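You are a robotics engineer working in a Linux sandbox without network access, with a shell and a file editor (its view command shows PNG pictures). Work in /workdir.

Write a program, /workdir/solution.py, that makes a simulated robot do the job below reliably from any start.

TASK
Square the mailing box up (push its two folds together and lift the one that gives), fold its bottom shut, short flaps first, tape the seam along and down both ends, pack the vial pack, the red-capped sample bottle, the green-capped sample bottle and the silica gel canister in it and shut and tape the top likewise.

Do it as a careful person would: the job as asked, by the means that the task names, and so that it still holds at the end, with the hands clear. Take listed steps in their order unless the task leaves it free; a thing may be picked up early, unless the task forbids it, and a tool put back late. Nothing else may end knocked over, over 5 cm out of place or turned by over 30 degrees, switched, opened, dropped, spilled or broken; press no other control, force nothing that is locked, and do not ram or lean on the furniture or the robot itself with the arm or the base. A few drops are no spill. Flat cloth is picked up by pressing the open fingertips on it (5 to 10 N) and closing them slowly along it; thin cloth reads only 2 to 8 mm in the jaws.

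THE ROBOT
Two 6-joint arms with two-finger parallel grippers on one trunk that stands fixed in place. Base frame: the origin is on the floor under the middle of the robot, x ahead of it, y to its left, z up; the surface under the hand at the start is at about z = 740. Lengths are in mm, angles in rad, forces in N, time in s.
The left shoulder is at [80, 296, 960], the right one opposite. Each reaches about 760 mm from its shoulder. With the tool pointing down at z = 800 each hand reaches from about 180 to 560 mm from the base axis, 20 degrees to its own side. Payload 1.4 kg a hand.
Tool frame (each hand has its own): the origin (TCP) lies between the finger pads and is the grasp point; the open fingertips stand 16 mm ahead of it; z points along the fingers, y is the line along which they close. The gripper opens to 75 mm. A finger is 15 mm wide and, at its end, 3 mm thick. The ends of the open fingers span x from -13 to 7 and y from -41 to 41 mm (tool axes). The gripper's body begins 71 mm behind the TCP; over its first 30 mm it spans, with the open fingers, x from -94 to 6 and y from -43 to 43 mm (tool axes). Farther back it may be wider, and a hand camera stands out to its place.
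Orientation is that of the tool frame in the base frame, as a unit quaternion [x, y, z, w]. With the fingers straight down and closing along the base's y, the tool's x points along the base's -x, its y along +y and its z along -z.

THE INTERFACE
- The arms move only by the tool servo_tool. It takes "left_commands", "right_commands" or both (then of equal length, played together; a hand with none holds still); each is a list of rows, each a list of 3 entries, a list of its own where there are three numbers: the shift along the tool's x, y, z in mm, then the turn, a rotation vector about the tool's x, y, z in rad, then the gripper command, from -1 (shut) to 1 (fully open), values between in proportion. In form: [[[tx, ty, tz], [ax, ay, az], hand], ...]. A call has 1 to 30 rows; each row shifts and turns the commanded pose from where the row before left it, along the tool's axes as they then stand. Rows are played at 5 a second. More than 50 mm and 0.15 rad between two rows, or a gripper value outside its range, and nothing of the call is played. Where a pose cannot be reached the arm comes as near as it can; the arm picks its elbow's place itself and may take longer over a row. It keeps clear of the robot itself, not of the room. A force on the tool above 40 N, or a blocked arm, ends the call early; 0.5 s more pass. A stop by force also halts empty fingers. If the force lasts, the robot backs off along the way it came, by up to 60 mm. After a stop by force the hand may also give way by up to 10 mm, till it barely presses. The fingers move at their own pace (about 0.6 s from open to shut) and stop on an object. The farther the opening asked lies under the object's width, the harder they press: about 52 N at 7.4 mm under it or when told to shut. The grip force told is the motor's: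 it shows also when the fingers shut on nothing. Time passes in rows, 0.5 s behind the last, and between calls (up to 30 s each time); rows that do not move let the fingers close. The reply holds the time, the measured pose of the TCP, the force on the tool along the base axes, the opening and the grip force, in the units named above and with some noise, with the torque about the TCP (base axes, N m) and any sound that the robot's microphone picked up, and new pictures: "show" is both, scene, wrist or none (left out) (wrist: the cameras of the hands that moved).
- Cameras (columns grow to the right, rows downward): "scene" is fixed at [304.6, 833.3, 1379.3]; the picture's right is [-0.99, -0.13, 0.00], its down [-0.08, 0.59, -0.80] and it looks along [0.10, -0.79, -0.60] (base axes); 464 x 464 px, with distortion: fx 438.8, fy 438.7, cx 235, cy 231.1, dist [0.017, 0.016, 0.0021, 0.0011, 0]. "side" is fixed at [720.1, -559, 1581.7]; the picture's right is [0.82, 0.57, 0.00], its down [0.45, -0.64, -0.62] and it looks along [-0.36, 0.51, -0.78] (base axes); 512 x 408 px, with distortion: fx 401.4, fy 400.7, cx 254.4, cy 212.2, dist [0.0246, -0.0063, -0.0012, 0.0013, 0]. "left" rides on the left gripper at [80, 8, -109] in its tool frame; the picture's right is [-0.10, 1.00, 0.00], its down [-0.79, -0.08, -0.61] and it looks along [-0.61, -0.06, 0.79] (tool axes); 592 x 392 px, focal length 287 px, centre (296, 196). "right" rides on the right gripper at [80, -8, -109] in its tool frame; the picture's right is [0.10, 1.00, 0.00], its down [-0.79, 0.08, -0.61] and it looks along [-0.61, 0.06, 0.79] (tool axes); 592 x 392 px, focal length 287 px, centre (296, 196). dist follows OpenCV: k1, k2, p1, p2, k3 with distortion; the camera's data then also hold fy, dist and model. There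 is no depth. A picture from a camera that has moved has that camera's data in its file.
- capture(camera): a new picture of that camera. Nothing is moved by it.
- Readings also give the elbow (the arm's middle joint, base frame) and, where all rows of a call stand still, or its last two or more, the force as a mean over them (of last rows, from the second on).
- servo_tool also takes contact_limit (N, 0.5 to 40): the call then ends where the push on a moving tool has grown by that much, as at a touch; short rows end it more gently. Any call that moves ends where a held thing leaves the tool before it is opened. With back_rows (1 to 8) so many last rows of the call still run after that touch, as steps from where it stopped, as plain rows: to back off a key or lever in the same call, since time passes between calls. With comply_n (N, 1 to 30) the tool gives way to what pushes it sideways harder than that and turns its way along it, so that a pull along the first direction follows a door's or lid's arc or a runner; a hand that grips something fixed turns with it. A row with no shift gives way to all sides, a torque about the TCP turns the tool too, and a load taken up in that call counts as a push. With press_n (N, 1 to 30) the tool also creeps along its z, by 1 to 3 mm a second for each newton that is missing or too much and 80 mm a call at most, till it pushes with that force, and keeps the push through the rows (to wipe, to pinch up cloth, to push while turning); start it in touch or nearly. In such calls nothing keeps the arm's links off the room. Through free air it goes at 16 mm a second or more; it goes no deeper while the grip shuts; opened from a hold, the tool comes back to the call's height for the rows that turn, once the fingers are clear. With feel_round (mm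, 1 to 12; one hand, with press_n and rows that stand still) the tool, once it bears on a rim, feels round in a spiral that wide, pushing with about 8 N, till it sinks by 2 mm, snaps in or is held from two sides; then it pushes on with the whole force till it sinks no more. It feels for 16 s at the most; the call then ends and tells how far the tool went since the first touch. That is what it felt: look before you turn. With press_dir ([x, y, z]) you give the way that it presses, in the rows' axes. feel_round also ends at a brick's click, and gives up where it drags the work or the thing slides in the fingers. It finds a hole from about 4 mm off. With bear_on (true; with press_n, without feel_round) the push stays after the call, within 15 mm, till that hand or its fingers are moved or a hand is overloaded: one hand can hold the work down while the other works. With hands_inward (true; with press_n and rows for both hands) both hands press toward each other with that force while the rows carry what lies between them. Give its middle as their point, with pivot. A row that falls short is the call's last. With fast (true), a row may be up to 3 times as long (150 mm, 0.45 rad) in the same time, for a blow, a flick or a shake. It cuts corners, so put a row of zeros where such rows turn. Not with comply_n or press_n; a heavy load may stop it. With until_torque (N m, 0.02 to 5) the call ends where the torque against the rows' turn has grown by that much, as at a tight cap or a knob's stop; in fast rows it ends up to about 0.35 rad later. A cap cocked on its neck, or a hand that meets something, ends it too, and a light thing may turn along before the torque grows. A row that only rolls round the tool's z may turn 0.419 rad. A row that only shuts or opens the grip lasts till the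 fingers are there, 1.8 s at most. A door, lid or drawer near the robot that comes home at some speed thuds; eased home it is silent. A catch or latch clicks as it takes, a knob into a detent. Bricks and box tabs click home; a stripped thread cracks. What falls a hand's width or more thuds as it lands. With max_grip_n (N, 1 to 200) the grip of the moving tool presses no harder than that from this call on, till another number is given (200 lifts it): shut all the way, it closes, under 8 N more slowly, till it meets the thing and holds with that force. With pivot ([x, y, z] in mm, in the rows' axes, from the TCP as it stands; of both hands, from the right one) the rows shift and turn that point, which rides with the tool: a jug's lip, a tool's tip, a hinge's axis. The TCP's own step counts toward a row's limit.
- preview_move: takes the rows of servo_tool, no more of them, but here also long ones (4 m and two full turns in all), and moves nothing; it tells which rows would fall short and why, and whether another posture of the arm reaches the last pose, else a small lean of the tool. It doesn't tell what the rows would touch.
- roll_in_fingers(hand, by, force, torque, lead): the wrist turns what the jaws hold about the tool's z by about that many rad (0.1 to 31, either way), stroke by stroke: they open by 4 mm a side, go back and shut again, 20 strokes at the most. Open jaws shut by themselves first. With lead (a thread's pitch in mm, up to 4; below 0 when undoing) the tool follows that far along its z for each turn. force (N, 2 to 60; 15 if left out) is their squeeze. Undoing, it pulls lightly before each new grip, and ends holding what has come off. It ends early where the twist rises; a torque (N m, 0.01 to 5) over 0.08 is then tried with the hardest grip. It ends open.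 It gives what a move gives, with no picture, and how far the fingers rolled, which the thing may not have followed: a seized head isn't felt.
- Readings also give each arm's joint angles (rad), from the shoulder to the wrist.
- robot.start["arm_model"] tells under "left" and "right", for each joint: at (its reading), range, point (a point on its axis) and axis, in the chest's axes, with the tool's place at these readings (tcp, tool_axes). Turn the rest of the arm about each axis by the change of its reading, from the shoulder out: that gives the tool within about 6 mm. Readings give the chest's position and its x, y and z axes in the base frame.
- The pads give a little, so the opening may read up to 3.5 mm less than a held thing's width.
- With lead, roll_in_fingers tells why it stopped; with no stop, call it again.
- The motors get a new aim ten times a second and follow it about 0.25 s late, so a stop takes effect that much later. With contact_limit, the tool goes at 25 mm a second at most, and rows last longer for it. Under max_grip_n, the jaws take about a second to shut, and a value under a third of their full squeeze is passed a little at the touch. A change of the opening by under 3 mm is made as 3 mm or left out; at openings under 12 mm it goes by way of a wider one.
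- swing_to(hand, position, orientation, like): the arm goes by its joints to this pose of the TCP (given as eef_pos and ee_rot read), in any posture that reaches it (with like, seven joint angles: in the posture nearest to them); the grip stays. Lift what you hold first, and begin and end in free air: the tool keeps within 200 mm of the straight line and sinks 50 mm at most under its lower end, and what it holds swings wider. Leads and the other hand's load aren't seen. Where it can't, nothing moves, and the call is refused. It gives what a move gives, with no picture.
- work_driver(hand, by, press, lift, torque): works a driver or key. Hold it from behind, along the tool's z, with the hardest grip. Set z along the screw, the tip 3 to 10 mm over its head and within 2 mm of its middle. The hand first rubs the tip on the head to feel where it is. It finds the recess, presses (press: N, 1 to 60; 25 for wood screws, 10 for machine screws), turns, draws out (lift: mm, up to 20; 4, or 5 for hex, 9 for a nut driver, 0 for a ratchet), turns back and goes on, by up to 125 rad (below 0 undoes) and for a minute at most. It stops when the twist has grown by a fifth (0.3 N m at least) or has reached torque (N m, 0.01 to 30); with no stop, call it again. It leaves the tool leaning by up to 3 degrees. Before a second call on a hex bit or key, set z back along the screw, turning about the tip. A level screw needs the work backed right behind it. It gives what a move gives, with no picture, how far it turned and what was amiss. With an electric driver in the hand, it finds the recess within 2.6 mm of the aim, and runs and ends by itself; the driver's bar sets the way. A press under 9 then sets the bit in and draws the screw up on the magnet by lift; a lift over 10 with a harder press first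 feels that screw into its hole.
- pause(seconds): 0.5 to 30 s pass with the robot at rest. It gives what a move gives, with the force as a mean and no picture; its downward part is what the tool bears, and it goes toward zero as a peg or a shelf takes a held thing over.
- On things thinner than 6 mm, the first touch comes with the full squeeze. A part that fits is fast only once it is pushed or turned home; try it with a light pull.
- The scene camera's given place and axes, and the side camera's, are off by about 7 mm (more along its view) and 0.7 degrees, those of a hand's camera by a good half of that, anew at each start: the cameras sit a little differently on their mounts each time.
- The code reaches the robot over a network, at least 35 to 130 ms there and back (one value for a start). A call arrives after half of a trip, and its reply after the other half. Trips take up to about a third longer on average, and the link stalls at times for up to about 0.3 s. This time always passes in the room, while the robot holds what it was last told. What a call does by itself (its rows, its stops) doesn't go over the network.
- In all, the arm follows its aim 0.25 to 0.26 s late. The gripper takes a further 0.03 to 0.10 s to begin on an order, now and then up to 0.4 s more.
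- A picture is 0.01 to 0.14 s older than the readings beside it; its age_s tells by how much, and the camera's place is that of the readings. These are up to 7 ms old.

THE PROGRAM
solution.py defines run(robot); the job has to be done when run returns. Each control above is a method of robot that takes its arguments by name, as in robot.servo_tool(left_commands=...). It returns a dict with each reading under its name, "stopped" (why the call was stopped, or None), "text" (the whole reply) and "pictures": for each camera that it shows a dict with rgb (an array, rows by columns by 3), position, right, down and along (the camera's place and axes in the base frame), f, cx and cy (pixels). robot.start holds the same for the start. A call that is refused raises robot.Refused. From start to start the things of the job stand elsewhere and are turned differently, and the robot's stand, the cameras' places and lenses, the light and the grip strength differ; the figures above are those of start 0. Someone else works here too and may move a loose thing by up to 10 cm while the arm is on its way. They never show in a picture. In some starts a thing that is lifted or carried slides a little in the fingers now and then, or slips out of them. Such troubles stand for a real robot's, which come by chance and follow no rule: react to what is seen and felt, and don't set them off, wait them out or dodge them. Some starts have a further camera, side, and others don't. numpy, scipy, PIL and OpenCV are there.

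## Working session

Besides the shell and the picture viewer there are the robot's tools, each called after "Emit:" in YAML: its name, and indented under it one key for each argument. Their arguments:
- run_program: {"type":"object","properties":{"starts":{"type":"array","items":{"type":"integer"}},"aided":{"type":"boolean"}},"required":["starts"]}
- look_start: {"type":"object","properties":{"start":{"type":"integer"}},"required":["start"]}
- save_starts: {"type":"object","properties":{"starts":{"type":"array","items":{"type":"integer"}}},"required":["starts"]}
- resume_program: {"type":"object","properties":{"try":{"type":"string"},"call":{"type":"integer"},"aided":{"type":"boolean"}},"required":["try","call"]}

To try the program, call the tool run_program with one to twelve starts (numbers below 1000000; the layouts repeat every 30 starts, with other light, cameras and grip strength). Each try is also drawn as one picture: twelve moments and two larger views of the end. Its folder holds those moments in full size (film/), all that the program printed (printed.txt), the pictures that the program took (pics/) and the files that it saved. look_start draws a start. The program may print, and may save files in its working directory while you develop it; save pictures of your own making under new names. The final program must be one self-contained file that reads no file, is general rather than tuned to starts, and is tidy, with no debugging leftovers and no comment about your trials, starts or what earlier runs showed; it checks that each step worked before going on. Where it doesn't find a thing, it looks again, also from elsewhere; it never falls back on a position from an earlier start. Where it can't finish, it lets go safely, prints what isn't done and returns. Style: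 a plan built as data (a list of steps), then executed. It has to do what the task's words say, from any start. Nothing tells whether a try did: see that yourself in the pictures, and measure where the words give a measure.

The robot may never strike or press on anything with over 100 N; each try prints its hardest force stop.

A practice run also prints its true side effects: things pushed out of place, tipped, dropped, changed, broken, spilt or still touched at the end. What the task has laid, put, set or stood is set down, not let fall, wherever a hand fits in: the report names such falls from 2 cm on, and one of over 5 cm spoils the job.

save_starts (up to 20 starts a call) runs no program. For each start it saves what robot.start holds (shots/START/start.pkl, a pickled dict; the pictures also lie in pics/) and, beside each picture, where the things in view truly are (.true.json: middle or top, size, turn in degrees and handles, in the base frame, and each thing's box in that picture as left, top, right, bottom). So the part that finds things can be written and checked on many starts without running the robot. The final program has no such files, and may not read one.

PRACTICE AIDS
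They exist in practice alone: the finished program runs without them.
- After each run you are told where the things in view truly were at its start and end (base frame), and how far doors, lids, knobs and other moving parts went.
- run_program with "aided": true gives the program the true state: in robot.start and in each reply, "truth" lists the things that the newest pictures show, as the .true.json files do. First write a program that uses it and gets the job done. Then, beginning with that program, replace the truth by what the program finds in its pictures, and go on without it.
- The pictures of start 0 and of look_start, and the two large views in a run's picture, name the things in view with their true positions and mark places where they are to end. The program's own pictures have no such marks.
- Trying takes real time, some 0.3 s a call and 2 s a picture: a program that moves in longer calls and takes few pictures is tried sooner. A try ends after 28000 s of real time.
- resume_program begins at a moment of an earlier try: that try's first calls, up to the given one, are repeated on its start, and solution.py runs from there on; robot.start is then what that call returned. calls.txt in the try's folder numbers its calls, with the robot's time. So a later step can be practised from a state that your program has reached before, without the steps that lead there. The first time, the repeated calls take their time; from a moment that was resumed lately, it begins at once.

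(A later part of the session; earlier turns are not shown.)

```bash
cd /workdir; ls; wc -l src/*.py; cat bd
```

```text
__pycache__
bd
col.py
exp
kin.py
lg
lib.py
lib_old.py
mk
mont.py
pic
pics
runs
shots
solution.py
src
start0
tmp
vis.py
   123 src/a_geom.py
   101 src/b_arm.py
   186 src/c_rig.py
   311 src/d_vision.py
   112 src/dev.py
   148 src/e_things.py
   153 src/f_job.py
   335 src/g_arrange.py
   174 src/h_box.py
   134 src/i_flaps.py
   260 src/j_tape.py
    64 src/k_pack.py
    85 src/z_plan.py
  2186 total
#!/usr/bin/env python3
"""bd [final] [run=N[:start] from=namepart|end[#k]] [as=step] [upto=namepart] [x=file only=fn]"""
import sys,glob,pickle,base64,py_compile
A=dict(a.split('=',1) if '=' in a else (a,1) for a in sys.argv[1:])
s=''.join(open(f).read() for f in sorted(glob.glob('/workdir/src/?_*.py')))
if 'final' not in A:
    s+=open('/workdir/src/dev.py').read()
    if 'x' in A: s+=open(A['x']).read()
    if 'only' in A: s+=f"\nONLY={A['only']!r}\n"
    if 'upto' in A: s+=f"\nUPTO={A['upto']!r}\n"
    if 'run' in A:
        r,*st=A['run'].split(':'); d=glob.glob(f"/workdir/runs/{int(r):03d}_"+(f"start{st[0]}" if st else "*"))[0]; L=pickle.load(open(d+'/log.pkl','rb')); f,*k=A['from'].split('#')
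        n,name,st,tr=L['snap'][-1] if f=='end' else [x for x in L['snap'] if x[1] and f in x[1]][int(k[0]) if k else 0]
        name=A.get('as',name)
        print('resume',d.split('/')[-1],n,name,'|',open(d+'/calls.txt').read().split('\n')[n-1][:80])
        s+=f"\nRESUME={base64.b64encode(pickle.dumps((name,st,tr)))!r}\nBASE={n}\n"
open('/workdir/solution.py','w').write(s); py_compile.compile('/workdir/solution.py',doraise=True)
```

```bash
cd /workdir; cat src/a_geom.py src/b_arm.py src/c_rig.py
```

```text
"""Set up a mailing box, tape its bottom, pack four things into it, and shut and tape its top.

Lengths are in mm, forces in N and angles in degrees; joint angles alone are in rad. Poses are 4 x 4 matrices.
"""
import re
from collections import namedtuple
from contextlib import suppress
from dataclasses import dataclass, field, replace

import cv2
import numpy as np
from scipy.spatial.transform import Rotation

TABLE = 740.0
HANDS = ("left", "right")
SIDE = {"left": 1, "right": -1}
X, Y, Z = np.eye(3)


class Trouble(Exception):
    """A step did not work."""


# ---------------------------------------------------------------- geometry

def vec(*values):
    return np.array(values, float)


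def sin(angle):
    return np.sin(np.radians(angle))


def cos(angle):
    return np.cos(np.radians(angle))


def norm(v):
    return float(np.linalg.norm(v))


def unit(v):
    return v / norm(v)


def cross(a, b):
    return vec(a[1] * b[2] - a[2] * b[1], a[2] * b[0] - a[0] * b[2], a[0] * b[1] - a[1] * b[0])


def heading(angle):
    return vec(cos(angle), sin(angle), 0)


def azimuth(v):
    return float(np.degrees(np.arctan2(v[1], v[0])))


def wrap(angle, period=360):
    return (angle + period / 2) % period - period / 2


def level(p, z=0.0):
    return vec(p[0], p[1], z)


def turn(axis, angle=1.0):
    """Rotation matrix for the rotation vector axis * angle."""
    size = norm(axis) * angle
    if abs(size) < 1e-9:
        return np.eye(3)
    x, y, z = unit(axis)
    k = np.array([[0, -z, y], [z, 0, -x], [-y, x, 0]])
    return np.eye(3) + sin(size) * k + (1 - cos(size)) * k @ k


def rotvec(rotation):
    return np.degrees(Rotation.from_matrix(rotation).as_rotvec())


def axes(z, x):
    """Rotation whose z axis is z and whose x axis lies as near to x as it can."""
    z = unit(z)
    x = unit(x - z * (x @ z))
    return np.array([x, cross(z, x), z]).T


def pose(place, rotation=np.eye(3)):
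    result = np.eye(4)
    result[:3, :3], result[:3, 3] = rotation, place
    return result


def inverse(frame):
    return pose(-frame[:3, :3].T @ frame[:3, 3], frame[:3, :3].T)


def carry(frame, points):
    return points @ frame[:3, :3].T + frame[:3, 3]


def nudge(twist):
    return pose(twist[:3], turn(twist[3:]))


def gap_between(a, b):
    """The shift and the turn, along a's axes, that lead from pose a to pose b."""
    step = inverse(a) @ b
    return np.r_[step[:3, 3], rotvec(step[:3, :3])]


def shifted(frame, shift):
    return pose(frame[:3, 3] + shift, frame[:3, :3])


def blend(a, b, part):
    return a @ nudge(gap_between(a, b) * part)


def beads(a, b, radius, count):
    """A row of balls (x, y, z, radius) from a to b."""
    return np.c_[np.linspace(a, b, count), np.full(count, radius)]


# ---------------------------------------------------------------- one arm

class Arm:
    """Kinematics of an arm, and the errors that lie between its readings and its true pose."""
    LOW = np.radians([-148, -88, 2, -88, -88, -118])
    HIGH = np.radians([148, 118, 175, 88, 88, 118])
    STIFFNESS = vec(80, 80, 80, 10, 10, 10)
    UPPER, FORE, BEND = 264.0, np.hypot(245, 60), np.arctan2(60, 245)

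    def __init__(self, hand):
        self.base = vec(60, 300 * SIDE[hand], 959.8)
        self.errors = np.zeros(12)

    def chain(self, q):
        """The tool's pose, a point on each joint's axis, and those axes."""
        out = vec(np.cos(q[0]), np.sin(q[0]), 0)
        across = cross(Z, out)

        def way(pitch):
            return out * np.cos(pitch) - Z * np.sin(pitch)

        shoulder = self.base + 20 * out
        elbow = shoulder + self.UPPER * way(q[1] - np.pi / 2)
        slope = q[1] + q[2] - np.pi / 2
        joint = elbow + self.FORE * way(slope - self.BEND)
        ahead, under = way(slope + q[3]), way(slope + q[3] + np.pi / 2)
        wrist = joint + 74 * ahead
        z = ahead * np.cos(q[4]) + across * np.sin(q[4])
        x = under * np.cos(q[5]) + cross(z, under) * np.sin(q[5])
        tool = pose(wrist + 166.3 * z + 44 * x, np.array([x, cross(z, x), z]).T)
        return (tool, np.array([self.base, shoulder, elbow, joint, wrist, wrist]),
                np.array([Z, across, across, across, -under, z]))

    def tool(self, q):
        return self.chain(q)[0]

    def solve(self, tool):
        """Joint angles for a pose, and by how far it lies within reach."""
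        x, z = tool[:3, 0], tool[:3, 2]
        wrist = tool[:3, 3] - 166.3 * z - 44 * x - self.base
        swing = np.arctan2(wrist[1], wrist[0])
        out = vec(np.cos(swing), np.sin(swing), 0)
        pitch = np.arctan2(-z[2], z @ out)
        under = -out * np.sin(pitch) - Z * np.cos(pitch)
        far, high = wrist @ out - 20 - 74 * np.cos(pitch), wrist[2] + 74 * np.sin(pitch)
        span, a, b = np.hypot(far, high), self.UPPER, self.FORE
        lift = np.arctan2(far, high) - np.arccos(np.clip((a * a + span * span - b * b) / (2 * a * span), -1, 1))
        bend = np.arccos(np.clip((span * span - a * a - b * b) / (2 * a * b), -1, 1)) + self.BEND
        yaw = np.arcsin(np.clip(z @ cross(Z, out), -1, 1))
        roll = np.arctan2(cross(under, x) @ z, under @ x)
        return vec(swing, lift, bend, pitch - lift - bend + np.pi / 2, yaw, roll), a + b - span

    def slack(self, tool):
        q, spare = self.solve(tool)
        return np.r_[np.degrees(np.minimum(q - self.LOW, self.HIGH - q)), spare]

    def reachable(self, tool, least=2.5):
        """The nearest pose that keeps a little way from the joints' ends."""
        weights = vec(1, 1, 1, 1.15, 1.15, 1.15)
        for _ in range(25):
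            slack = self.slack(tool)
            worst = int(np.argmin(slack))
            if slack[worst] >= least - 0.05:
                break
            slope = vec(*[self.slack(tool @ nudge(e * weights * 0.01))[worst] - slack[worst] for e in np.eye(6)]) / 0.01
            step = slope * (least - slack[worst]) / (slope @ slope + 1e-6)
            tool = tool @ nudge(step * weights * min(1, 15 / (norm(step) + 1e-9)))
        return tool

    def footing(self, errors):
        return pose(self.base) @ nudge(errors[6:12]) @ pose(-self.base)

    def true_pose(self, reading, errors=None):
        errors = self.errors if errors is None else errors
        q = self.solve(reading)[0]
        return self.footing(errors) @ self.tool(q + np.radians(errors[:6])) @ inverse(self.tool(q)) @ reading

    def order(self, tool, force=np.zeros(3), at=None, torque=np.zeros(3)):
        """The pose to command so that the tool truly stands at `tool` while it exerts that force and torque."""
        tool = inverse(self.footing(self.errors)) @ tool
        q = self.solve(tool)[0]
        plain, points, joint_axes = self.chain(q)
        lever = (tool[:3, 3] if at is None else at) - points
        load = np.cross(joint_axes, lever) @ force / 1000 + joint_axes @ torque
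        return self.tool(q + load / self.STIFFNESS - np.radians(self.errors[:6])) @ inverse(plain) @ tool

    def balls(self, tool, width):
        """Balls that cover the arm and its hand."""
        q = self.solve(tool)[0]
        _, shoulder, elbow, joint, wrist, _ = self.chain(q)[1]
        parts = [beads(shoulder, elbow, 55, 7), beads(elbow, joint, 70, 6), beads(joint, wrist, 52, 3),
                 beads(wrist, carry(tool, vec(-44, 0, -110)), 48, 3),
                 beads(carry(tool, vec(0, 0, -125)), carry(tool, vec(80, 0, -109)), 24, 4)]
        for side in (-1, 1):
            y = side * (width / 2 + 5)
            for a, b, radius in ((vec(-3, y, 8), vec(-10, y, -70), 14), (vec(-15, y, -5), vec(-75, y, -70), 18),
                                 (vec(-75, 30 * side, -88), vec(-10, 30 * side, -88), 30)):
                parts.append(beads(carry(tool, a), carry(tool, b), radius, 5))
        return np.vstack(parts)


# ---------------------------------------------------------------- both arms

NONE = np.zeros(3)
DOWN = np.diag([-1.0, 1.0, -1.0])
SHUT, OPEN = -1.0, 1.0
FELL_SHORT = "out of reach"
Goal = namedtuple("Goal", "tool grip force at torque", defaults=(None, NONE, None, NONE))
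Goal.__doc__ = "A true pose of the tool, its grip (None: as it is), and the force that it is to exert at a point."


def opening(width):
    return float(np.clip(width / 37.5 - 1, SHUT, OPEN))


def touching(point, rotation, tip, grip=None, force=NONE):
    """The goal that has the hand's point `tip` at `point`, and pushes there."""
    return Goal(pose(point - rotation @ tip, rotation), grip, force, point)


def gazing(hand, eye, target, roll=0.0):
    """The goal that has the hand's camera at `eye` and the target in the part of its picture that is free."""
    back = level(vec(60, 300 * SIDE[hand], 0) - eye)
    rotation = axes(target - eye, back + 0.3 * norm(back) * Z) @ turn(Z, roll) @ turn(Y, 17)
    return touching(eye, rotation, vec(80, 8 * SIDE[hand], -109))


class Rig:
    """Moves the arms to true poses, and keeps what the robot last told."""

    def __init__(self, robot):
        self.robot, self.reply, self.heard = robot, robot.start, []
        self.arms = {hand: Arm(hand) for hand in HANDS}
        self.eyes = Eyes(self.arms)
        self.pictures = dict(robot.start["pictures"])
        self.fixed = [name for name in ("scene", "side") if name in self.pictures]
        self.mounts = {hand: inverse(self.reading(hand)) @ camera_pose(self.pictures[hand]) for hand in HANDS}
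        self.aim = {hand: self.reading(hand) for hand in HANDS}
        self.grip = {hand: opening(self.width(hand)) for hand in HANDS}
        self.adrift, self.held = set(), np.zeros((0, 4))

    def call(self, control, **arguments):
        try:
            reply = getattr(self.robot, control)(**arguments)
        except self.robot.Refused as reason:
            raise Trouble(f"the robot refused a move ({reason})") from None
        if "left_eef_pos" in reply:
            self.reply = reply
        self.heard += [line for line in reply["text"].split("\n") if line.startswith("heard")]
        return reply

    def reading(self, hand):
        return pose(self.reply[hand + "_eef_pos"], Rotation.from_quat(self.reply[hand + "_ee_rot"]).as_matrix())

    def tool(self, hand):
        return self.arms[hand].true_pose(self.reading(hand))

    def point(self, hand, tip=NONE):
        return carry(self.tool(hand), tip)

    def width(self, hand):
        return self.reply[hand + "_width"]

    def outlook(self, name):
        """The camera's last picture, placed where the camera stands now: it tells what a new one would cover."""
        balls = np.vstack([self.arms[hand].balls(self.tool(hand), self.width(hand)) for hand in HANDS if hand != name] + [self.load()])
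        view = View(name, self.pictures[name], self.reading(name) if name in HANDS else None, balls)
        if name in HANDS:
            view.frame = view.given = view.reading @ self.mounts[name]
            view.hide_gripper(self.width(name))
        view.frame = self.eyes.camera(view)
        return view

    def view(self, name):
        self.pictures[name] = self.call("capture", camera=name)["pictures"][name]
        if name in HANDS:
            self.mounts[name] = inverse(self.reading(name)) @ camera_pose(self.pictures[name])
        return self.outlook(name)

    def load(self):
        """Balls that cover what the right hand holds."""
        return np.c_[carry(self.tool("right"), self.held[:, :3]), self.held[:, 3]]

    def within_reach(self, hand, tool, least=5):
        """The pose, leant outward about the grasp point as far as the arm needs."""
        axis = unit(cross(level(tool[:3, 3] - self.arms[hand].base), Z))
        poses = [pose(tool[:3, 3], turn(axis, lean) @ tool[:3, :3]) for lean in range(0, 61, 2)]
        return max(poses, key=lambda p: min(self.slack(hand, Goal(p), 4), least))

    def slack(self, hand, goal, reserve=0):
        """How far the goal lies within the arm's limits. A stretched arm reads false forces, so some reach may be kept in reserve."""
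        return (self.arms[hand].slack(self.order(hand, goal)) - reserve * np.eye(7)[6]).min()

    def order(self, hand, goal):
        return self.arms[hand].order(goal.tool, goal.force, goal.at, goal.torque)

    def rows(self, starts, ends, pace, swing):
        """Commanded poses, one dict for each row, that lead the hands from starts to ends, as straight as the arms allow."""
        def line(a, b, pace, swing):
            gaps = [gap_between(a[hand], b[hand]) for hand in b]
            count = int(max(max(norm(gap[:3]) / pace, norm(gap[3:]) / swing) for gap in gaps) + 0.999) or 1
            return [{hand: blend(a[hand], b[hand], (i + 1) / count) for hand in b} for i in range(count)]

        rows = [{hand: self.arms[hand].reachable(row[hand]) for hand in row} for row in line(starts, ends, pace, swing)]
        return [row for a, b in zip([starts] + rows, rows) for row in line(a, b, 49, 8.4)]

    def play(self, paths, pace, swing, hold, **options):
        """paths: for each hand a list of (commanded pose, grip). Returns why the robot stopped early, if it did."""
        now, grips, table = {hand: self.aim[hand] for hand in paths}, dict(self.grip), []
        for i in range(max(map(len, paths.values()))):
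            stage = {hand: path[min(i, len(path) - 1)] for hand, path in paths.items()}
            grips = {hand: grips[hand] if grip is None else grip for hand, (_, grip) in stage.items()}
            table += [(row, grips) for row in self.rows(now, {hand: s[0] for hand, s in stage.items()}, pace, swing)]
            now = table[-1][0]
        table += table[-1:] * hold
        for first in range(0, len(table), 30):
            commands = {hand + "_commands": [] for hand in paths}
            for row, grips in table[first:first + 30]:
                for hand in paths:
                    step = gap_between(self.aim[hand], row[hand])
                    commands[hand + "_commands"].append([step[:3].tolist(), np.radians(step[3:]).tolist(), float(grips[hand])])
                    self.aim[hand], self.grip[hand] = row[hand], grips[hand]
            try:
                reply = self.call("servo_tool", **commands, **options)
            except Trouble:
                self.lose_aim()
                raise
            if reply["stopped"]:
                self.lose_aim()
                return reply["stopped"]
            misses = re.findall(r"short by ([\d.]+) mm and ([\d.]+) rad", reply["text"])
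            if misses:
                self.adrift |= set(paths)
            if sum(float(shift) + 100 * float(swing) for shift, swing in misses) > 25:
                return FELL_SHORT
        return None

    def lose_aim(self):
        self.aim, self.adrift = {hand: self.reading(hand) for hand in HANDS}, set(HANDS)

    def move(self, pace=25, swing=7, hold=0, options=None, **goals):
        """Leads each named hand straight through its goal or list of goals."""
        paths = {hand: [(self.order(hand, goal), goal.grip) for goal in ([path] if isinstance(path, Goal) else path)]
                 for hand, path in goals.items()}
        stopped = self.play(paths, pace, swing, hold, **options or {})
        if stopped:
            raise Trouble(f"a move was cut short ({stopped})")

    def travel(self, pace=40, **goals):
        """Takes each named hand through free air to its goal, turning all joints evenly."""
        paths = {}
        for hand, goal in goals.items():
            arm = self.arms[hand]
            end = arm.reachable(self.order(hand, goal))
            first, last = arm.solve(self.aim[hand])[0], arm.solve(end)[0]
            paths[hand] = [(arm.tool(q), goal.grip) for q in np.linspace(first, last, 7)[1:-1]] + [(end, goal.grip)]
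        stopped = self.play(paths, pace, 8.2, 0)
        if stopped not in (None, FELL_SHORT):
            raise Trouble(f"a move was cut short ({stopped})")
        for hand in sorted(self.adrift & set(goals)):
            self.aim[hand] = end = paths[hand][-1][0]
            self.call("swing_to", hand=hand, position=end[:3, 3].tolist(), like=list(self.reply[hand + "_joint angles"]),
                      orientation=Rotation.from_matrix(end[:3, :3]).as_quat().tolist())
            self.adrift.discard(hand)

    def settle(self, tolerance=2.0, **goals):
        """Moves to the goals in free air and takes out what the joints' friction and sag leave."""
        self.move(pace=15, hold=1, **goals)
        for _ in range(2):
            misses = {hand: gap_between(self.tool(hand), goal.tool) for hand, goal in goals.items()}
            if all(norm(miss[:3]) < tolerance for miss in misses.values()):
                break
            self.play({hand: [(self.aim[hand] @ nudge(np.clip(miss * 0.85, -10, 10)), None)] for hand, miss in misses.items()}, 10, 4, 1)

    def move_on(self, hand, start, end, pace):
        """Moves as from start to end, and keeps what settling has added to the command."""
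        stopped = self.play({hand: [(self.aim[hand] @ inverse(start) @ end, None)]}, pace, 4, 1)
        if stopped:
            raise Trouble(f"a move was cut short ({stopped})")

    def set_grip(self, hand, grip, **options):
        self.play({hand: [(self.aim[hand], grip)]}, 25, 7, 2, **options)

    def pause(self, seconds):
        self.call("pause", seconds=seconds)
```

```bash
cd /workdir; cat src/d_vision.py src/e_things.py
```

```text
# ---------------------------------------------------------------- the box's shape

CARD = 3.5
LONG, SHORT = 240.0, 170.0
WALL_HEIGHTS = vec(101, 94, 101, 94)
FLAP, SLOT = 86.0, 7.0
CUBE = np.array([(a, b, c) for a in (-1, 1) for b in (-1, 1) for c in (-1, 1)], float)


@dataclass(frozen=True)
class Box:
    """Frame in the middle of the tube: x along the long walls, z along the tube.

    The sides count from the long wall at -y through +x. flaps[0] are at -z, flaps[1] at +z; 0 is open, 90 is shut.
    """
    frame: np.ndarray
    shear: float = 90.0
    flaps: np.ndarray = field(default_factory=lambda: np.zeros((2, 4)))

    def changed(self, by):
        """Shifted and turned along the base's axes (6 numbers), sheared (1) and with its flaps moved (8)."""
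        frame = pose(self.frame[:3, 3] + by[:3], turn(by[3:6]) @ self.frame[:3, :3])
        return Box(frame, self.shear + by[6], self.flaps + by[7:].reshape(2, 4))

    @property
    def middle(self):
        return carry(self.frame, vec(SHORT / 2 * cos(self.shear), SHORT / 2 * (sin(self.shear) - 1), 0))

    def corners(self):
        """The eight corners of each of the four walls and the eight flaps."""
        lean = SHORT * heading(self.shear)
        start = vec(-LONG / 2, -SHORT / 2, 0) + np.array([0 * X, LONG * X, LONG * X + lean, lean])
        run = np.roll(start, -1, 0) - start
        length = np.linalg.norm(run, axis=1)[:, None]
        along = run / length
        out = np.c_[along[:, 1], -along[:, 0], np.zeros(4)]
        middle, rise = start + run / 2 + out * CARD / 2, WALL_HEIGHTS[:, None] / 2 * Z
        centres, halves = [middle], [(run / 2, out * CARD / 2, rise)]
        for end, angles in zip((-1, 1), self.flaps[:, :, None]):
            way = end * Z * cos(angles) - out * sin(angles)
            face = out * cos(angles) + end * Z * sin(angles)
            centres.append(middle + end * rise + way * FLAP / 2)
            halves.append((along * (length - SLOT) / 2, face * CARD / 2, way * FLAP / 2))
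        halves = np.concatenate([np.stack(h, 1) for h in halves])
        return carry(self.frame, np.concatenate(centres)[:, None] + CUBE @ halves)


# ---------------------------------------------------------------- pictures

def camera_pose(picture):
    return pose(picture["position"], axes(vec(*picture["along"]), vec(*picture["right"])))


class View:
    """One picture. `reading` is the pose read for the hand that carries the camera, if one does."""

    def __init__(self, name, picture, reading, balls):
        self.name, self.reading, self.balls, self.rgb = name, reading, balls, picture["rgb"]
        self.focal = vec(picture["f"], picture.get("fy") or picture["f"])
        self.centre = vec(picture["cx"], picture["cy"])
        self.dist = np.zeros(5) if picture.get("dist") is None else np.array(picture["dist"], float)
        self.given = self.frame = camera_pose(picture)
        self.masks = None
        self.size = vec(*self.rgb.shape[1::-1])
        self.colour = cv2.GaussianBlur(self.rgb.astype(np.float32), (0, 0), 0.7)
        red, green, blue = np.moveaxis(self.colour + 6, 2, 0)
        self.warmth = red - blue
        warm = (red > 1.3 * blue) & (red > green) | (red > 258) & (blue < 220)
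        self.tan = (warm & (red < 2.1 * green) & (green > 1.08 * blue)).astype(np.float32)
        self.free = np.ones(self.rgb.shape[:2], np.float32)

    def tape(self):
        red, green, blue = np.moveaxis(self.colour + 6, 2, 0)
        return ((red > 1.7 * blue) & (green > blue) & (red > 1.1 * green)).astype(np.float32)

    def hide_gripper(self, width):
        finger = np.array([(7, -2, 18), (-14, -2, 18), (7, 6, 18), (-14, 6, 18),
                           (7, -2, -71), (-96, -2, -71), (7, 30, -71), (-96, 30, -71)], float)
        parts = [(finger + Y * width / 2) * vec(1, side, 1) for side in (-1, 1)]
        for part in parts + [vec(-44, 0, -100) + CUBE * vec(54, 55, 34)]:
            pixels = self.project(carry(self.reading, part))
            cv2.fillConvexPoly(self.free, cv2.convexHull(pixels.astype(np.int32)), 0)
        self.free = cv2.erode(self.free, np.ones((21, 21), np.uint8))

    def project(self, points, frame=None):
        frame = self.frame if frame is None else frame
        local = (points - frame[:3, 3]) @ frame[:3, :3]
        flat = np.clip(local[..., :2] / np.maximum(local[..., 2:], 1), -6, 6)
        x, y = flat[..., 0], flat[..., 1]
        k1, k2, p1, p2, k3 = self.dist
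        r = np.minimum(x * x + y * y, 1.5)
        bent = np.stack([x * k + 2 * p1 * x * y + p2 * (r + 2 * x * x), y * k + p1 * (r + 2 * y * y) + 2 * p2 * x * y], -1)
        return bent * self.focal + self.centre - 0.5

    @staticmethod
    def sample(image, pixels):
        pixels = pixels.astype(np.float32)
        values = cv2.remap(image, np.atleast_2d(pixels[..., 0]), np.atleast_2d(pixels[..., 1]), cv2.INTER_LINEAR)
        return values.reshape(pixels.shape[:-1] + image.shape[2:])

    def sees(self, points):
        """Which of the points lie in the picture and are not behind an arm."""
        pixels = self.project(points)
        seen = (self.sample(self.free, pixels) > 0.99) & (pixels > 4).all(-1) & (pixels < self.size - 5).all(-1)
        rays = points - self.frame[:3, 3]
        reach = np.linalg.norm(rays, axis=-1, keepdims=True)
        centres = self.balls[:, :3] - self.frame[:3, 3]
        depth = rays / reach @ centres.T
        near = (centres ** 2).sum(1) - depth ** 2 < self.balls[:, 3] ** 2
        return seen & ~(near & (depth > 0) & (depth < reach + 40)).any(-1)

    def silhouette(self, corners):
        """The mask that convex solids cover, and each solid's outline as a ring of corner numbers."""
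        mask, rings = np.zeros(self.rgb.shape[:2], np.uint8), []
        for solid in self.project(corners).astype(np.float32):
            ring = cv2.convexHull(solid, returnPoints=False)[:, 0]
            cv2.fillConvexPoly(mask, np.round(solid[ring] * 8).astype(np.int32), 1, shift=3)
            rings.append(ring)
        return mask, rings

    def rim(self, corners):
        """Points on the solids' common outline, as weights of all their corners; their normals; their edges."""
        mask, rings = self.silhouette(corners)
        flat, count = corners.reshape(-1, 3), corners.shape[1]
        pixels = self.project(flat)
        mixes, normals, edges = [], [], []
        for solid, ring in enumerate(rings):
            ring = ring + solid * count
            for a, b in zip(ring, np.roll(ring, -1)):
                run = pixels[b] - pixels[a]
                if norm(run) < 10:
                    continue
                number = int(min(24, norm(run) / 4))
                mix = np.zeros((number, len(flat)))
                mix[:, b] = (np.arange(number) + 1) / (number + 1)
                mix[:, a] = 1 - mix[:, b]
                mixes.append(mix)
                normals += [vec(run[1], -run[0]) / norm(run)] * number
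                edges += [len(mixes)] * number
        if not mixes:
            return np.zeros((0, len(flat))), np.zeros((0, 2)), np.zeros(0, int)
        mixes, normals, edges = np.vstack(mixes), np.array(normals), np.array(edges)
        outside = self.project(mixes @ flat)[:, None] + normals[:, None] * vec(2.2, 3.5, 5)[:, None]
        keep = (self.sample(mask.astype(np.float32), outside).max(1) < 0.3) & self.sees(mixes @ flat)
        return mixes[keep], normals[keep], edges[keep]

    def find_edges(self, pixels, normals, reach):
        """How far along each normal the card ends; nan where it does not."""
        steps = np.arange(-reach - 3, reach + 4.0)
        line = pixels[:, None] + normals[:, None] * steps[:, None]
        warmth, tan, free = (self.sample(image, line) for image in (self.warmth, self.tan, self.free))
        drop = warmth[:, :-2] - warmth[:, 2:]
        before, peak, after = drop[:, 1:-3], drop[:, 2:-2], drop[:, 3:-1]
        inside = np.maximum(tan[:, :-6], tan[:, 1:-5]) > 0.5
        fits = (peak >= before) & (peak > after) & (peak > 6) & inside & (tan[:, 6:] < 0.5) & (free[:, 6:] > 0.99)
        score = fits * np.sqrt(np.abs(peak)) / (1 + (2 * steps[3:-3] / reach) ** 2)
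        rows, best = np.arange(len(pixels)), score.argmax(1)
        a, b, c = before[rows, best], peak[rows, best], after[rows, best]
        return np.where(fits[rows, best], steps[3:-3][best] + (c - a) / (2 * (2 * b - a - c) + 1e-6), np.nan)


Fit = namedtuple("Fit", "box share counts doubt errors spread")
Fit.__doc__ = "The fitted box, the share of its outline that was found, each view's (found, visible) points, and the spreads."


class Eyes:
    """Fits the box's outline to pictures, and with it the errors of both arms and of all cameras."""
    SLOTS = {"left": slice(0, 18), "right": slice(18, 36), "scene": slice(36, 42), "side": slice(42, 48)}
    ARM_SPREAD = [1.5, 2, 2, 2.5, 2.5, 1.5] + [8, 6, 5, 0.8, 0.8, 0.3] + [3, 3, 3, 0.35, 0.35, 0.35]
    CAMERA_SPREAD = [7, 7, 12, 0.7, 0.7, 0.7]
    WOBBLE = vec(0.6, 0.6, 0.6, 0.12, 0.12, 0.12)

    def __init__(self, arms):
        self.arms = arms
        self.errors = np.zeros(48)
        self.spread = np.diag(vec(*self.ARM_SPREAD * 2, *self.CAMERA_SPREAD * 2) ** 2)

    def camera(self, view, errors=None):
        """Where a view's camera truly stood."""
        own = self.errors[self.SLOTS[view.name]] if errors is None else errors
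        if view.reading is None:
            return view.given @ nudge(own)
        return self.arms[view.name].true_pose(view.reading, own) @ inverse(view.reading) @ view.given @ nudge(own[12:])

    def sensitivity(self, view):
        own = self.errors[self.SLOTS[view.name]]
        base = self.camera(view, own)
        return np.array([gap_between(base, self.camera(view, own + e * 0.01)) for e in np.eye(len(own))]).T / 0.01

    def fit(self, views, box, loose, reaches=(24, 16, 10, 6, 4, 3)):
        free, known = np.flatnonzero(loose), len(self.errors)
        first = known + len(free)
        prior = np.zeros((first + 6 * len(views),) * 2)
        prior[:known, :known] = np.linalg.inv(self.spread)
        prior[known:, known:] = np.diag(np.r_[loose[free], np.tile(self.WOBBLE, len(views))] ** -2.0)
        state, change = np.zeros(len(prior)), np.zeros(15)
        slopes = [self.sensitivity(view) for view in views]
        for reach in np.repeat(reaches, 2):
            corners = box.changed(change).corners()
            moved = [box.changed(change + e * 0.01).corners().reshape(-1, 3) for e in np.eye(15)[free]]
            normal, pull, counts = prior.copy(), -prior @ state, np.zeros((len(views), 2))
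            for number, view in enumerate(views):
                slot, own = self.SLOTS[view.name], slice(first + 6 * number, first + 6 * number + 6)
                view.frame = self.camera(view, self.errors[slot] + state[slot]) @ nudge(state[own])
                mixes, normals, edges = view.rim(corners)
                if len(mixes) < 8:
                    continue
                points = mixes @ corners.reshape(-1, 3)
                pixels = view.project(points)
                offsets = view.find_edges(pixels, normals, reach)
                weights = np.nan_to_num((1 + (offsets / (0.4 * reach)) ** 2) ** -2.0)
                counts[number] = (np.abs(offsets) < 2).sum(), len(offsets)
                weights /= (np.bincount(edges)[edges] / 2 + 2) * (0.15 * reach) ** 2
                others = [view.project(points, view.frame @ nudge(e * 0.01)) for e in np.eye(6)]
                others += [view.project(mixes @ c) for c in moved]
                rates = ((np.array(others) - pixels) * normals).sum(-1).T / 0.01
                rows = np.zeros((len(pixels), len(prior)))
                rows[:, own], rows[:, slot], rows[:, known:first] = rates[:, :6], rates[:, :6] @ slopes[number], rates[:, 6:]
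                normal += rows.T @ (rows * weights[:, None])
                pull += rows.T @ (weights * np.nan_to_num(offsets))
            state += np.linalg.solve(normal, pull)
            change[free] = state[known:first]
        doubt, others = np.zeros(15), np.r_[:known, first:len(prior)]
        doubt[free] = np.sqrt(np.diag(np.linalg.inv(normal))[known:first])
        spread = np.linalg.inv(normal[np.ix_(others, others)])
        return Fit(box.changed(change), counts[:, 0].sum() / max(counts[:, 1].sum(), 40), counts, doubt,
                   self.errors + state[:known], spread[:known, :known])

    def learn(self, fit):
        self.errors, self.spread = fit.errors, fit.spread
        for hand, arm in self.arms.items():
            arm.errors = self.errors[self.SLOTS[hand]][:12]


def looseness(shift=0.0, yaw=0.0, shear=0.0, lower=(0, 0, 0, 0), upper=(0, 0, 0, 0), tilt=0.0):
    """How far each of the box's 15 numbers may be from what is expected."""
    return vec(shift, shift, 3 * tilt, tilt, tilt, yaw, shear, *lower, *upper)


def flat_box(centre, angle):
    """The flat box with the given middle; `angle` points to the fold that gives."""
    along = heading(angle)
    return Box(pose(level(centre, TABLE + CARD + SHORT / 2) - along * SHORT / 2, axes(cross(along, Z), along)), 2.2)


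def upright_box(centre, angle, flaps):
    """The box standing on its lower flaps, open or shut; `angle` is the azimuth of its length."""
    height = WALL_HEIGHTS[0] / 2 + (2 if flaps[0, 0] > 45 else FLAP)
    return Box(pose(level(centre, TABLE + height), turn(Z, angle)), 90.0, flaps)


def upright(box):
    return box.frame[2, 2] > 0.5


class Chart:
    """A grid of 5 mm cells on the table, onto which pictures are laid."""
    CELL = 5.0
    XY = np.stack(np.meshgrid(np.arange(0, 900, CELL), np.arange(-800, 800, CELL), indexing="ij"), -1)

    @classmethod
    def lay(cls, view, image, height):
        """The image's values on the cells at that height, and which of the cells the view sees."""
        points = np.dstack([cls.XY, np.full(cls.XY.shape[:2], height)])
        return view.sample(image, view.project(points)), view.sees(points[::2, ::2]).repeat(2, 0).repeat(2, 1)

    @classmethod
    def distance(cls, place):
        return np.linalg.norm(cls.XY - place[:2], axis=-1)


def spot_flat_box(views):
    """Roughly where the flat box lies: the tan patch that best matches its outline."""
    layers = [Chart.lay(view, view.tan, TABLE + 10) for view in views]
    evidence = sum((2 * tan - 1) * seen for tan, seen in layers) / np.maximum(sum(seen for _, seen in layers), 1)
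    offsets = np.stack(np.meshgrid(*[np.arange(-280, 281, Chart.CELL)] * 2, indexing="ij"), -1)
    best = (0, None)
    for angle in range(-180, 0, 5):
        beyond = (np.abs(offsets @ turn(Z, angle)[:2, :2]) - vec(205, 136)).max(-1)
        scores = cv2.filter2D(evidence, -1, np.select([beyond < 0, beyond < 30], [1.0, -1.0]), borderType=cv2.BORDER_CONSTANT)
        cell = np.unravel_index(scores.argmax(), scores.shape)
        if scores[cell] > best[0]:
            best = (scores[cell], flat_box(Chart.XY[cell], angle))
    if best[0] < 2000:
        raise Trouble("the flat box is not in sight")
    return best[1]


def flat_place(box):
    """The middle of the flat box, and the azimuth of the fold that gives."""
    return level(box.frame[:3, 3] + box.frame[:3, 0] * SHORT / 2, TABLE), azimuth(box.frame[:3, 0])


def right_way_round(views, box):
    """The slots between the upper flaps lie off the middle, away from the fold that gives."""
    centre, angle = flat_place(box)
    grid = np.stack(np.meshgrid(np.arange(-52, -17.0), np.r_[-125:-60:5, 65:130:5], [11.0], indexing="ij"), -1)[:, :, 0]

    def slot_darkness(way):
        points, darkness = carry(pose(centre, turn(Z, way)), grid), []
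        for view in views:
            seen = view.sees(points).all(0)
            if seen.sum() > 5:
                profile = view.sample(view.colour[..., 0], view.project(points))[:, seen].mean(1)
                darkness.append(1 - profile.min() / np.median(profile))
        return np.mean(darkness or [0])

    return flat_box(centre, max((angle, angle + 180), key=slot_darkness))


# ---------------------------------------------------------------- the loose things

def disc(*radii):
    return np.array([r * heading(a + r) for r in radii for a in range(0, 360, 20)])


def oblong(x0, x1, y0, y1):
    """Points round a rectangle."""
    xs, ys = np.linspace(x0, x1, 14), np.linspace(y0, y1, 5)
    return np.array([(x, y, 0) for x in xs for y in (y0, y1)] + [(x, y, 0) for x in (x0, x1) for y in ys])


Mark = namedtuple("Mark", "colour inside outside")
Mark.__doc__ = "Points on a thing that have a colour as seen from above, and points round them that have not."


@dataclass(frozen=True)
class Kind:
    """A thing as it rests on the table. Its first mark is a patch of that radius at that height; the fingers hold it `held_at`."""
    name: str
    height: float
    radius: float
    held_at: float
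    width: float
    marks: tuple
    period: float = 0.0


def bottle(colour):
    return Kind(f"{colour}-capped sample bottle", 70, 13, 69, 27, (Mark(colour, disc(5, 11), disc(16, 22)),))


def on_its_side(kind):
    """A bottle that has fallen over: the cap at the origin, and the body toward -x, where it hides the table."""
    marks = (Mark(kind.marks[0].colour, oblong(-3, 3, -9, 9), oblong(-15, 15, -21, 21)),
             Mark("table", oblong(-80, 22, -33, 33), oblong(-58, -22, -7, 7)))
    return replace(kind, height=21, radius=9, held_at=23, width=38, marks=marks, period=360)


VIALS = Kind("vial pack", 38, 19, 33, 45, (Mark("white", np.vstack([oblong(-36, 36, -15, 18), oblong(-30, 30, -12, 2)]),
                                                np.vstack([oblong(-42, 42, -21, 24), oblong(-50, 50, -28, 31)])),), 180)
RED, GREEN = bottle("red"), bottle("green")
CANISTER = Kind("silica gel canister", 42, 22, 35, 44, (Mark("white", disc(10, 20), disc(25, 33)),))
GUN = Kind("tape gun", 54, 37, 29, 22, (Mark("blue", np.vstack([disc(20, 34), oblong(-180, -72, -32, -17) - 8 * Z]),
                                             np.vstack([disc(41, 48), oblong(-200, -58, -39, -10) - 8 * Z])),), 360)
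ITEMS = (VIALS, RED, GREEN, CANISTER)
FALLEN = {kind.name: on_its_side(kind) for kind in (RED, GREEN)}


def colours(view):
    """Masks of the colours that tell the things apart, judged against the table's own blue and its brightness near by."""
    red, green, blue = np.moveaxis(view.colour + 6, 2, 0)
    cool, verdant = np.log(blue / red), np.log(green / np.sqrt(red * blue))
    laid, seen = Chart.lay(view, np.dstack([cool, verdant, green]), TABLE)
    laid = laid[seen & (laid[..., 0] > -0.03) & (np.abs(Chart.XY - vec(470, 0)) < vec(140, 480)).all(-1)]
    tint, cast, light = np.median(laid, 0) if len(laid) > 20 else (0.22, 0.0, 110)
    cool, verdant = cool - tint, verdant - cast
    glaring = np.minimum(red, blue) > 228
    table = ((np.abs(cool + 0.01) < 0.16) * (np.abs(verdant) < 0.09) * ~glaring * view.free).astype(np.float32)
    near = (cv2.blur(green * table, (101, 101)) + 0.02 * light) / (cv2.blur(table, (101, 101)) + 0.02)
    masks = {"red": (red > 1.45 * green) & (green ** 3 < red * blue ** 2),
             "green": verdant > 0.33,
             "white": glaring | (np.abs(cool + 0.35) < 0.17) & (green > 0.9 * np.minimum(light, near)) & (red < 1.2 * green) & (green < 1.15 * red),
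             "blue": (cool > 0.24) & (blue > green),
             "table": table}
    return {name: mask.astype(np.float32) for name, mask in masks.items()}


def colour_mask(view, name):
    view.masks = view.masks or colours(view)
    return view.masks[name]


def match(mark, height, views, places):
    """How well the mark fits the pictures at each place (x, y, angle): 1 at best."""
    points = np.vstack([mark.inside, mark.outside])
    c, s = cos(places[:, 2:]), sin(places[:, 2:])
    world = np.stack([places[:, :1] + c * points[:, 0] - s * points[:, 1], places[:, 1:2] + s * points[:, 0] + c * points[:, 1],
                      np.broadcast_to(points[:, 2] + height, (len(places), len(points)))], -1)
    total, count = np.zeros(world.shape[:2]), np.full(world.shape[:2], 1e-6)
    for view in views:
        middle = world[len(world) // 2].mean(0)
        if view.sees(middle + disc(0, 25)).mean() > 0.3:
            pixels, ray = view.project(world), view.frame[:3, 3] - middle
            weight = view.sample(view.free, pixels) * unit(ray)[2] ** 2 / norm(ray)
            total, count = total + weight * view.sample(colour_mask(view, mark.colour), pixels), count + weight
    share = np.where(count > 1e-4, total / count, 0.5)
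    return share[:, :len(mark.inside)].mean(1) - share[:, len(mark.inside):].mean(1)


def refine(kind, views, near, turns=(0,)):
    """The best fit of the thing close to a pose, and the pose that has it."""
    place = vec(*near[:2, 3], azimuth(near[:3, 0]))
    for step, turns in ((4, turns), (2, np.arange(-6, 7, 1.5)), (1, np.arange(-2, 2.1, 0.5))):
        shifts = np.arange(-3, 4) * step
        places = place + np.stack(np.meshgrid(shifts, shifts, turns if kind.period else [0]), -1).reshape(-1, 3)
        fits = np.mean([match(mark, near[2, 3] + kind.height, views, places) for mark in kind.marks], 0)
        place = places[fits > fits.max() - 0.01].mean(0) if step < 4 else places[fits.argmax()]
    return fits.max(), pose(level(place, near[2, 3]), turn(Z, place[2]))


def spot(kind, views, region, ground=TABLE):
    """The best fit of a thing in that region of the chart, and its pose: None if the views do not show it."""
    evidence, count = 0, 0.3
    for view in views:
        mask, seen = Chart.lay(view, colour_mask(view, kind.marks[0].colour), ground + kind.height)
        evidence, count = evidence + mask * seen, count + seen
    offsets = np.hypot(*np.mgrid[-12:13, -12:13]) * Chart.CELL
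    core, ring = offsets < kind.radius, (offsets > kind.radius + 6) & (offsets < kind.radius + 22)
    scores = cv2.filter2D(evidence / count, -1, core / core.sum() - ring / ring.sum()) * region
    fits = [(0.5, None)]
    while len(fits) < 6 and scores.max() > 0.15:
        point = level(Chart.XY[np.unravel_index(scores.argmax(), scores.shape)], ground)
        scores[Chart.distance(point) < 30] = 0
        fits.append(refine(kind, views, pose(point), np.arange(-kind.period / 2, kind.period / 2 + 1, 5)))
    return max(fits, key=lambda fit: fit[0])


def best_form(forms, views, region, ground=TABLE):
    """The form of a thing that fits the views best, and its pose."""
    (_, place), form = max(((spot(form, views, region, ground), form) for form in forms), key=lambda found: found[0][0])
    return form, place


def bare_table(views):
    """The cells of the chart where the pictures show the table top. Its colour beyond its straight edges is floor."""
    votes, count = 0, 0.1
    for view in views:
        mask, seen = Chart.lay(view, colour_mask(view, "table"), TABLE)
        votes, count = votes + mask * seen, count + seen

    def edge(angle, least):
        """How sharply the colour ends in that direction from the table's middle, and the cells short of that line."""
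        out = np.maximum(((Chart.XY - vec(550, 0)) @ heading(angle)[:2] - least) / Chart.CELL, 0).astype(int)
        totals = np.bincount(out.ravel(), (votes / count).ravel() ** 4, 10)[1:]
        steps = totals[:-4] - totals[4:]
        return steps.max(), out <= steps.argmax() + 2

    front = max(range(120, 241), key=lambda angle: edge(angle, 100)[0])
    within = edge(front, 100)[1] & edge(front - 90, 380)[1] & edge(front + 90, 380)[1]
    return (cv2.medianBlur((votes > 0.34 * count + 0.07).astype(np.uint8), 5) > 0) & within


def hull(cells):
    outline = cv2.convexHull(cv2.findNonZero(cells.astype(np.uint8)))
    return cv2.fillConvexPoly(np.zeros(cells.shape, np.uint8), outline, 1) > 0
```

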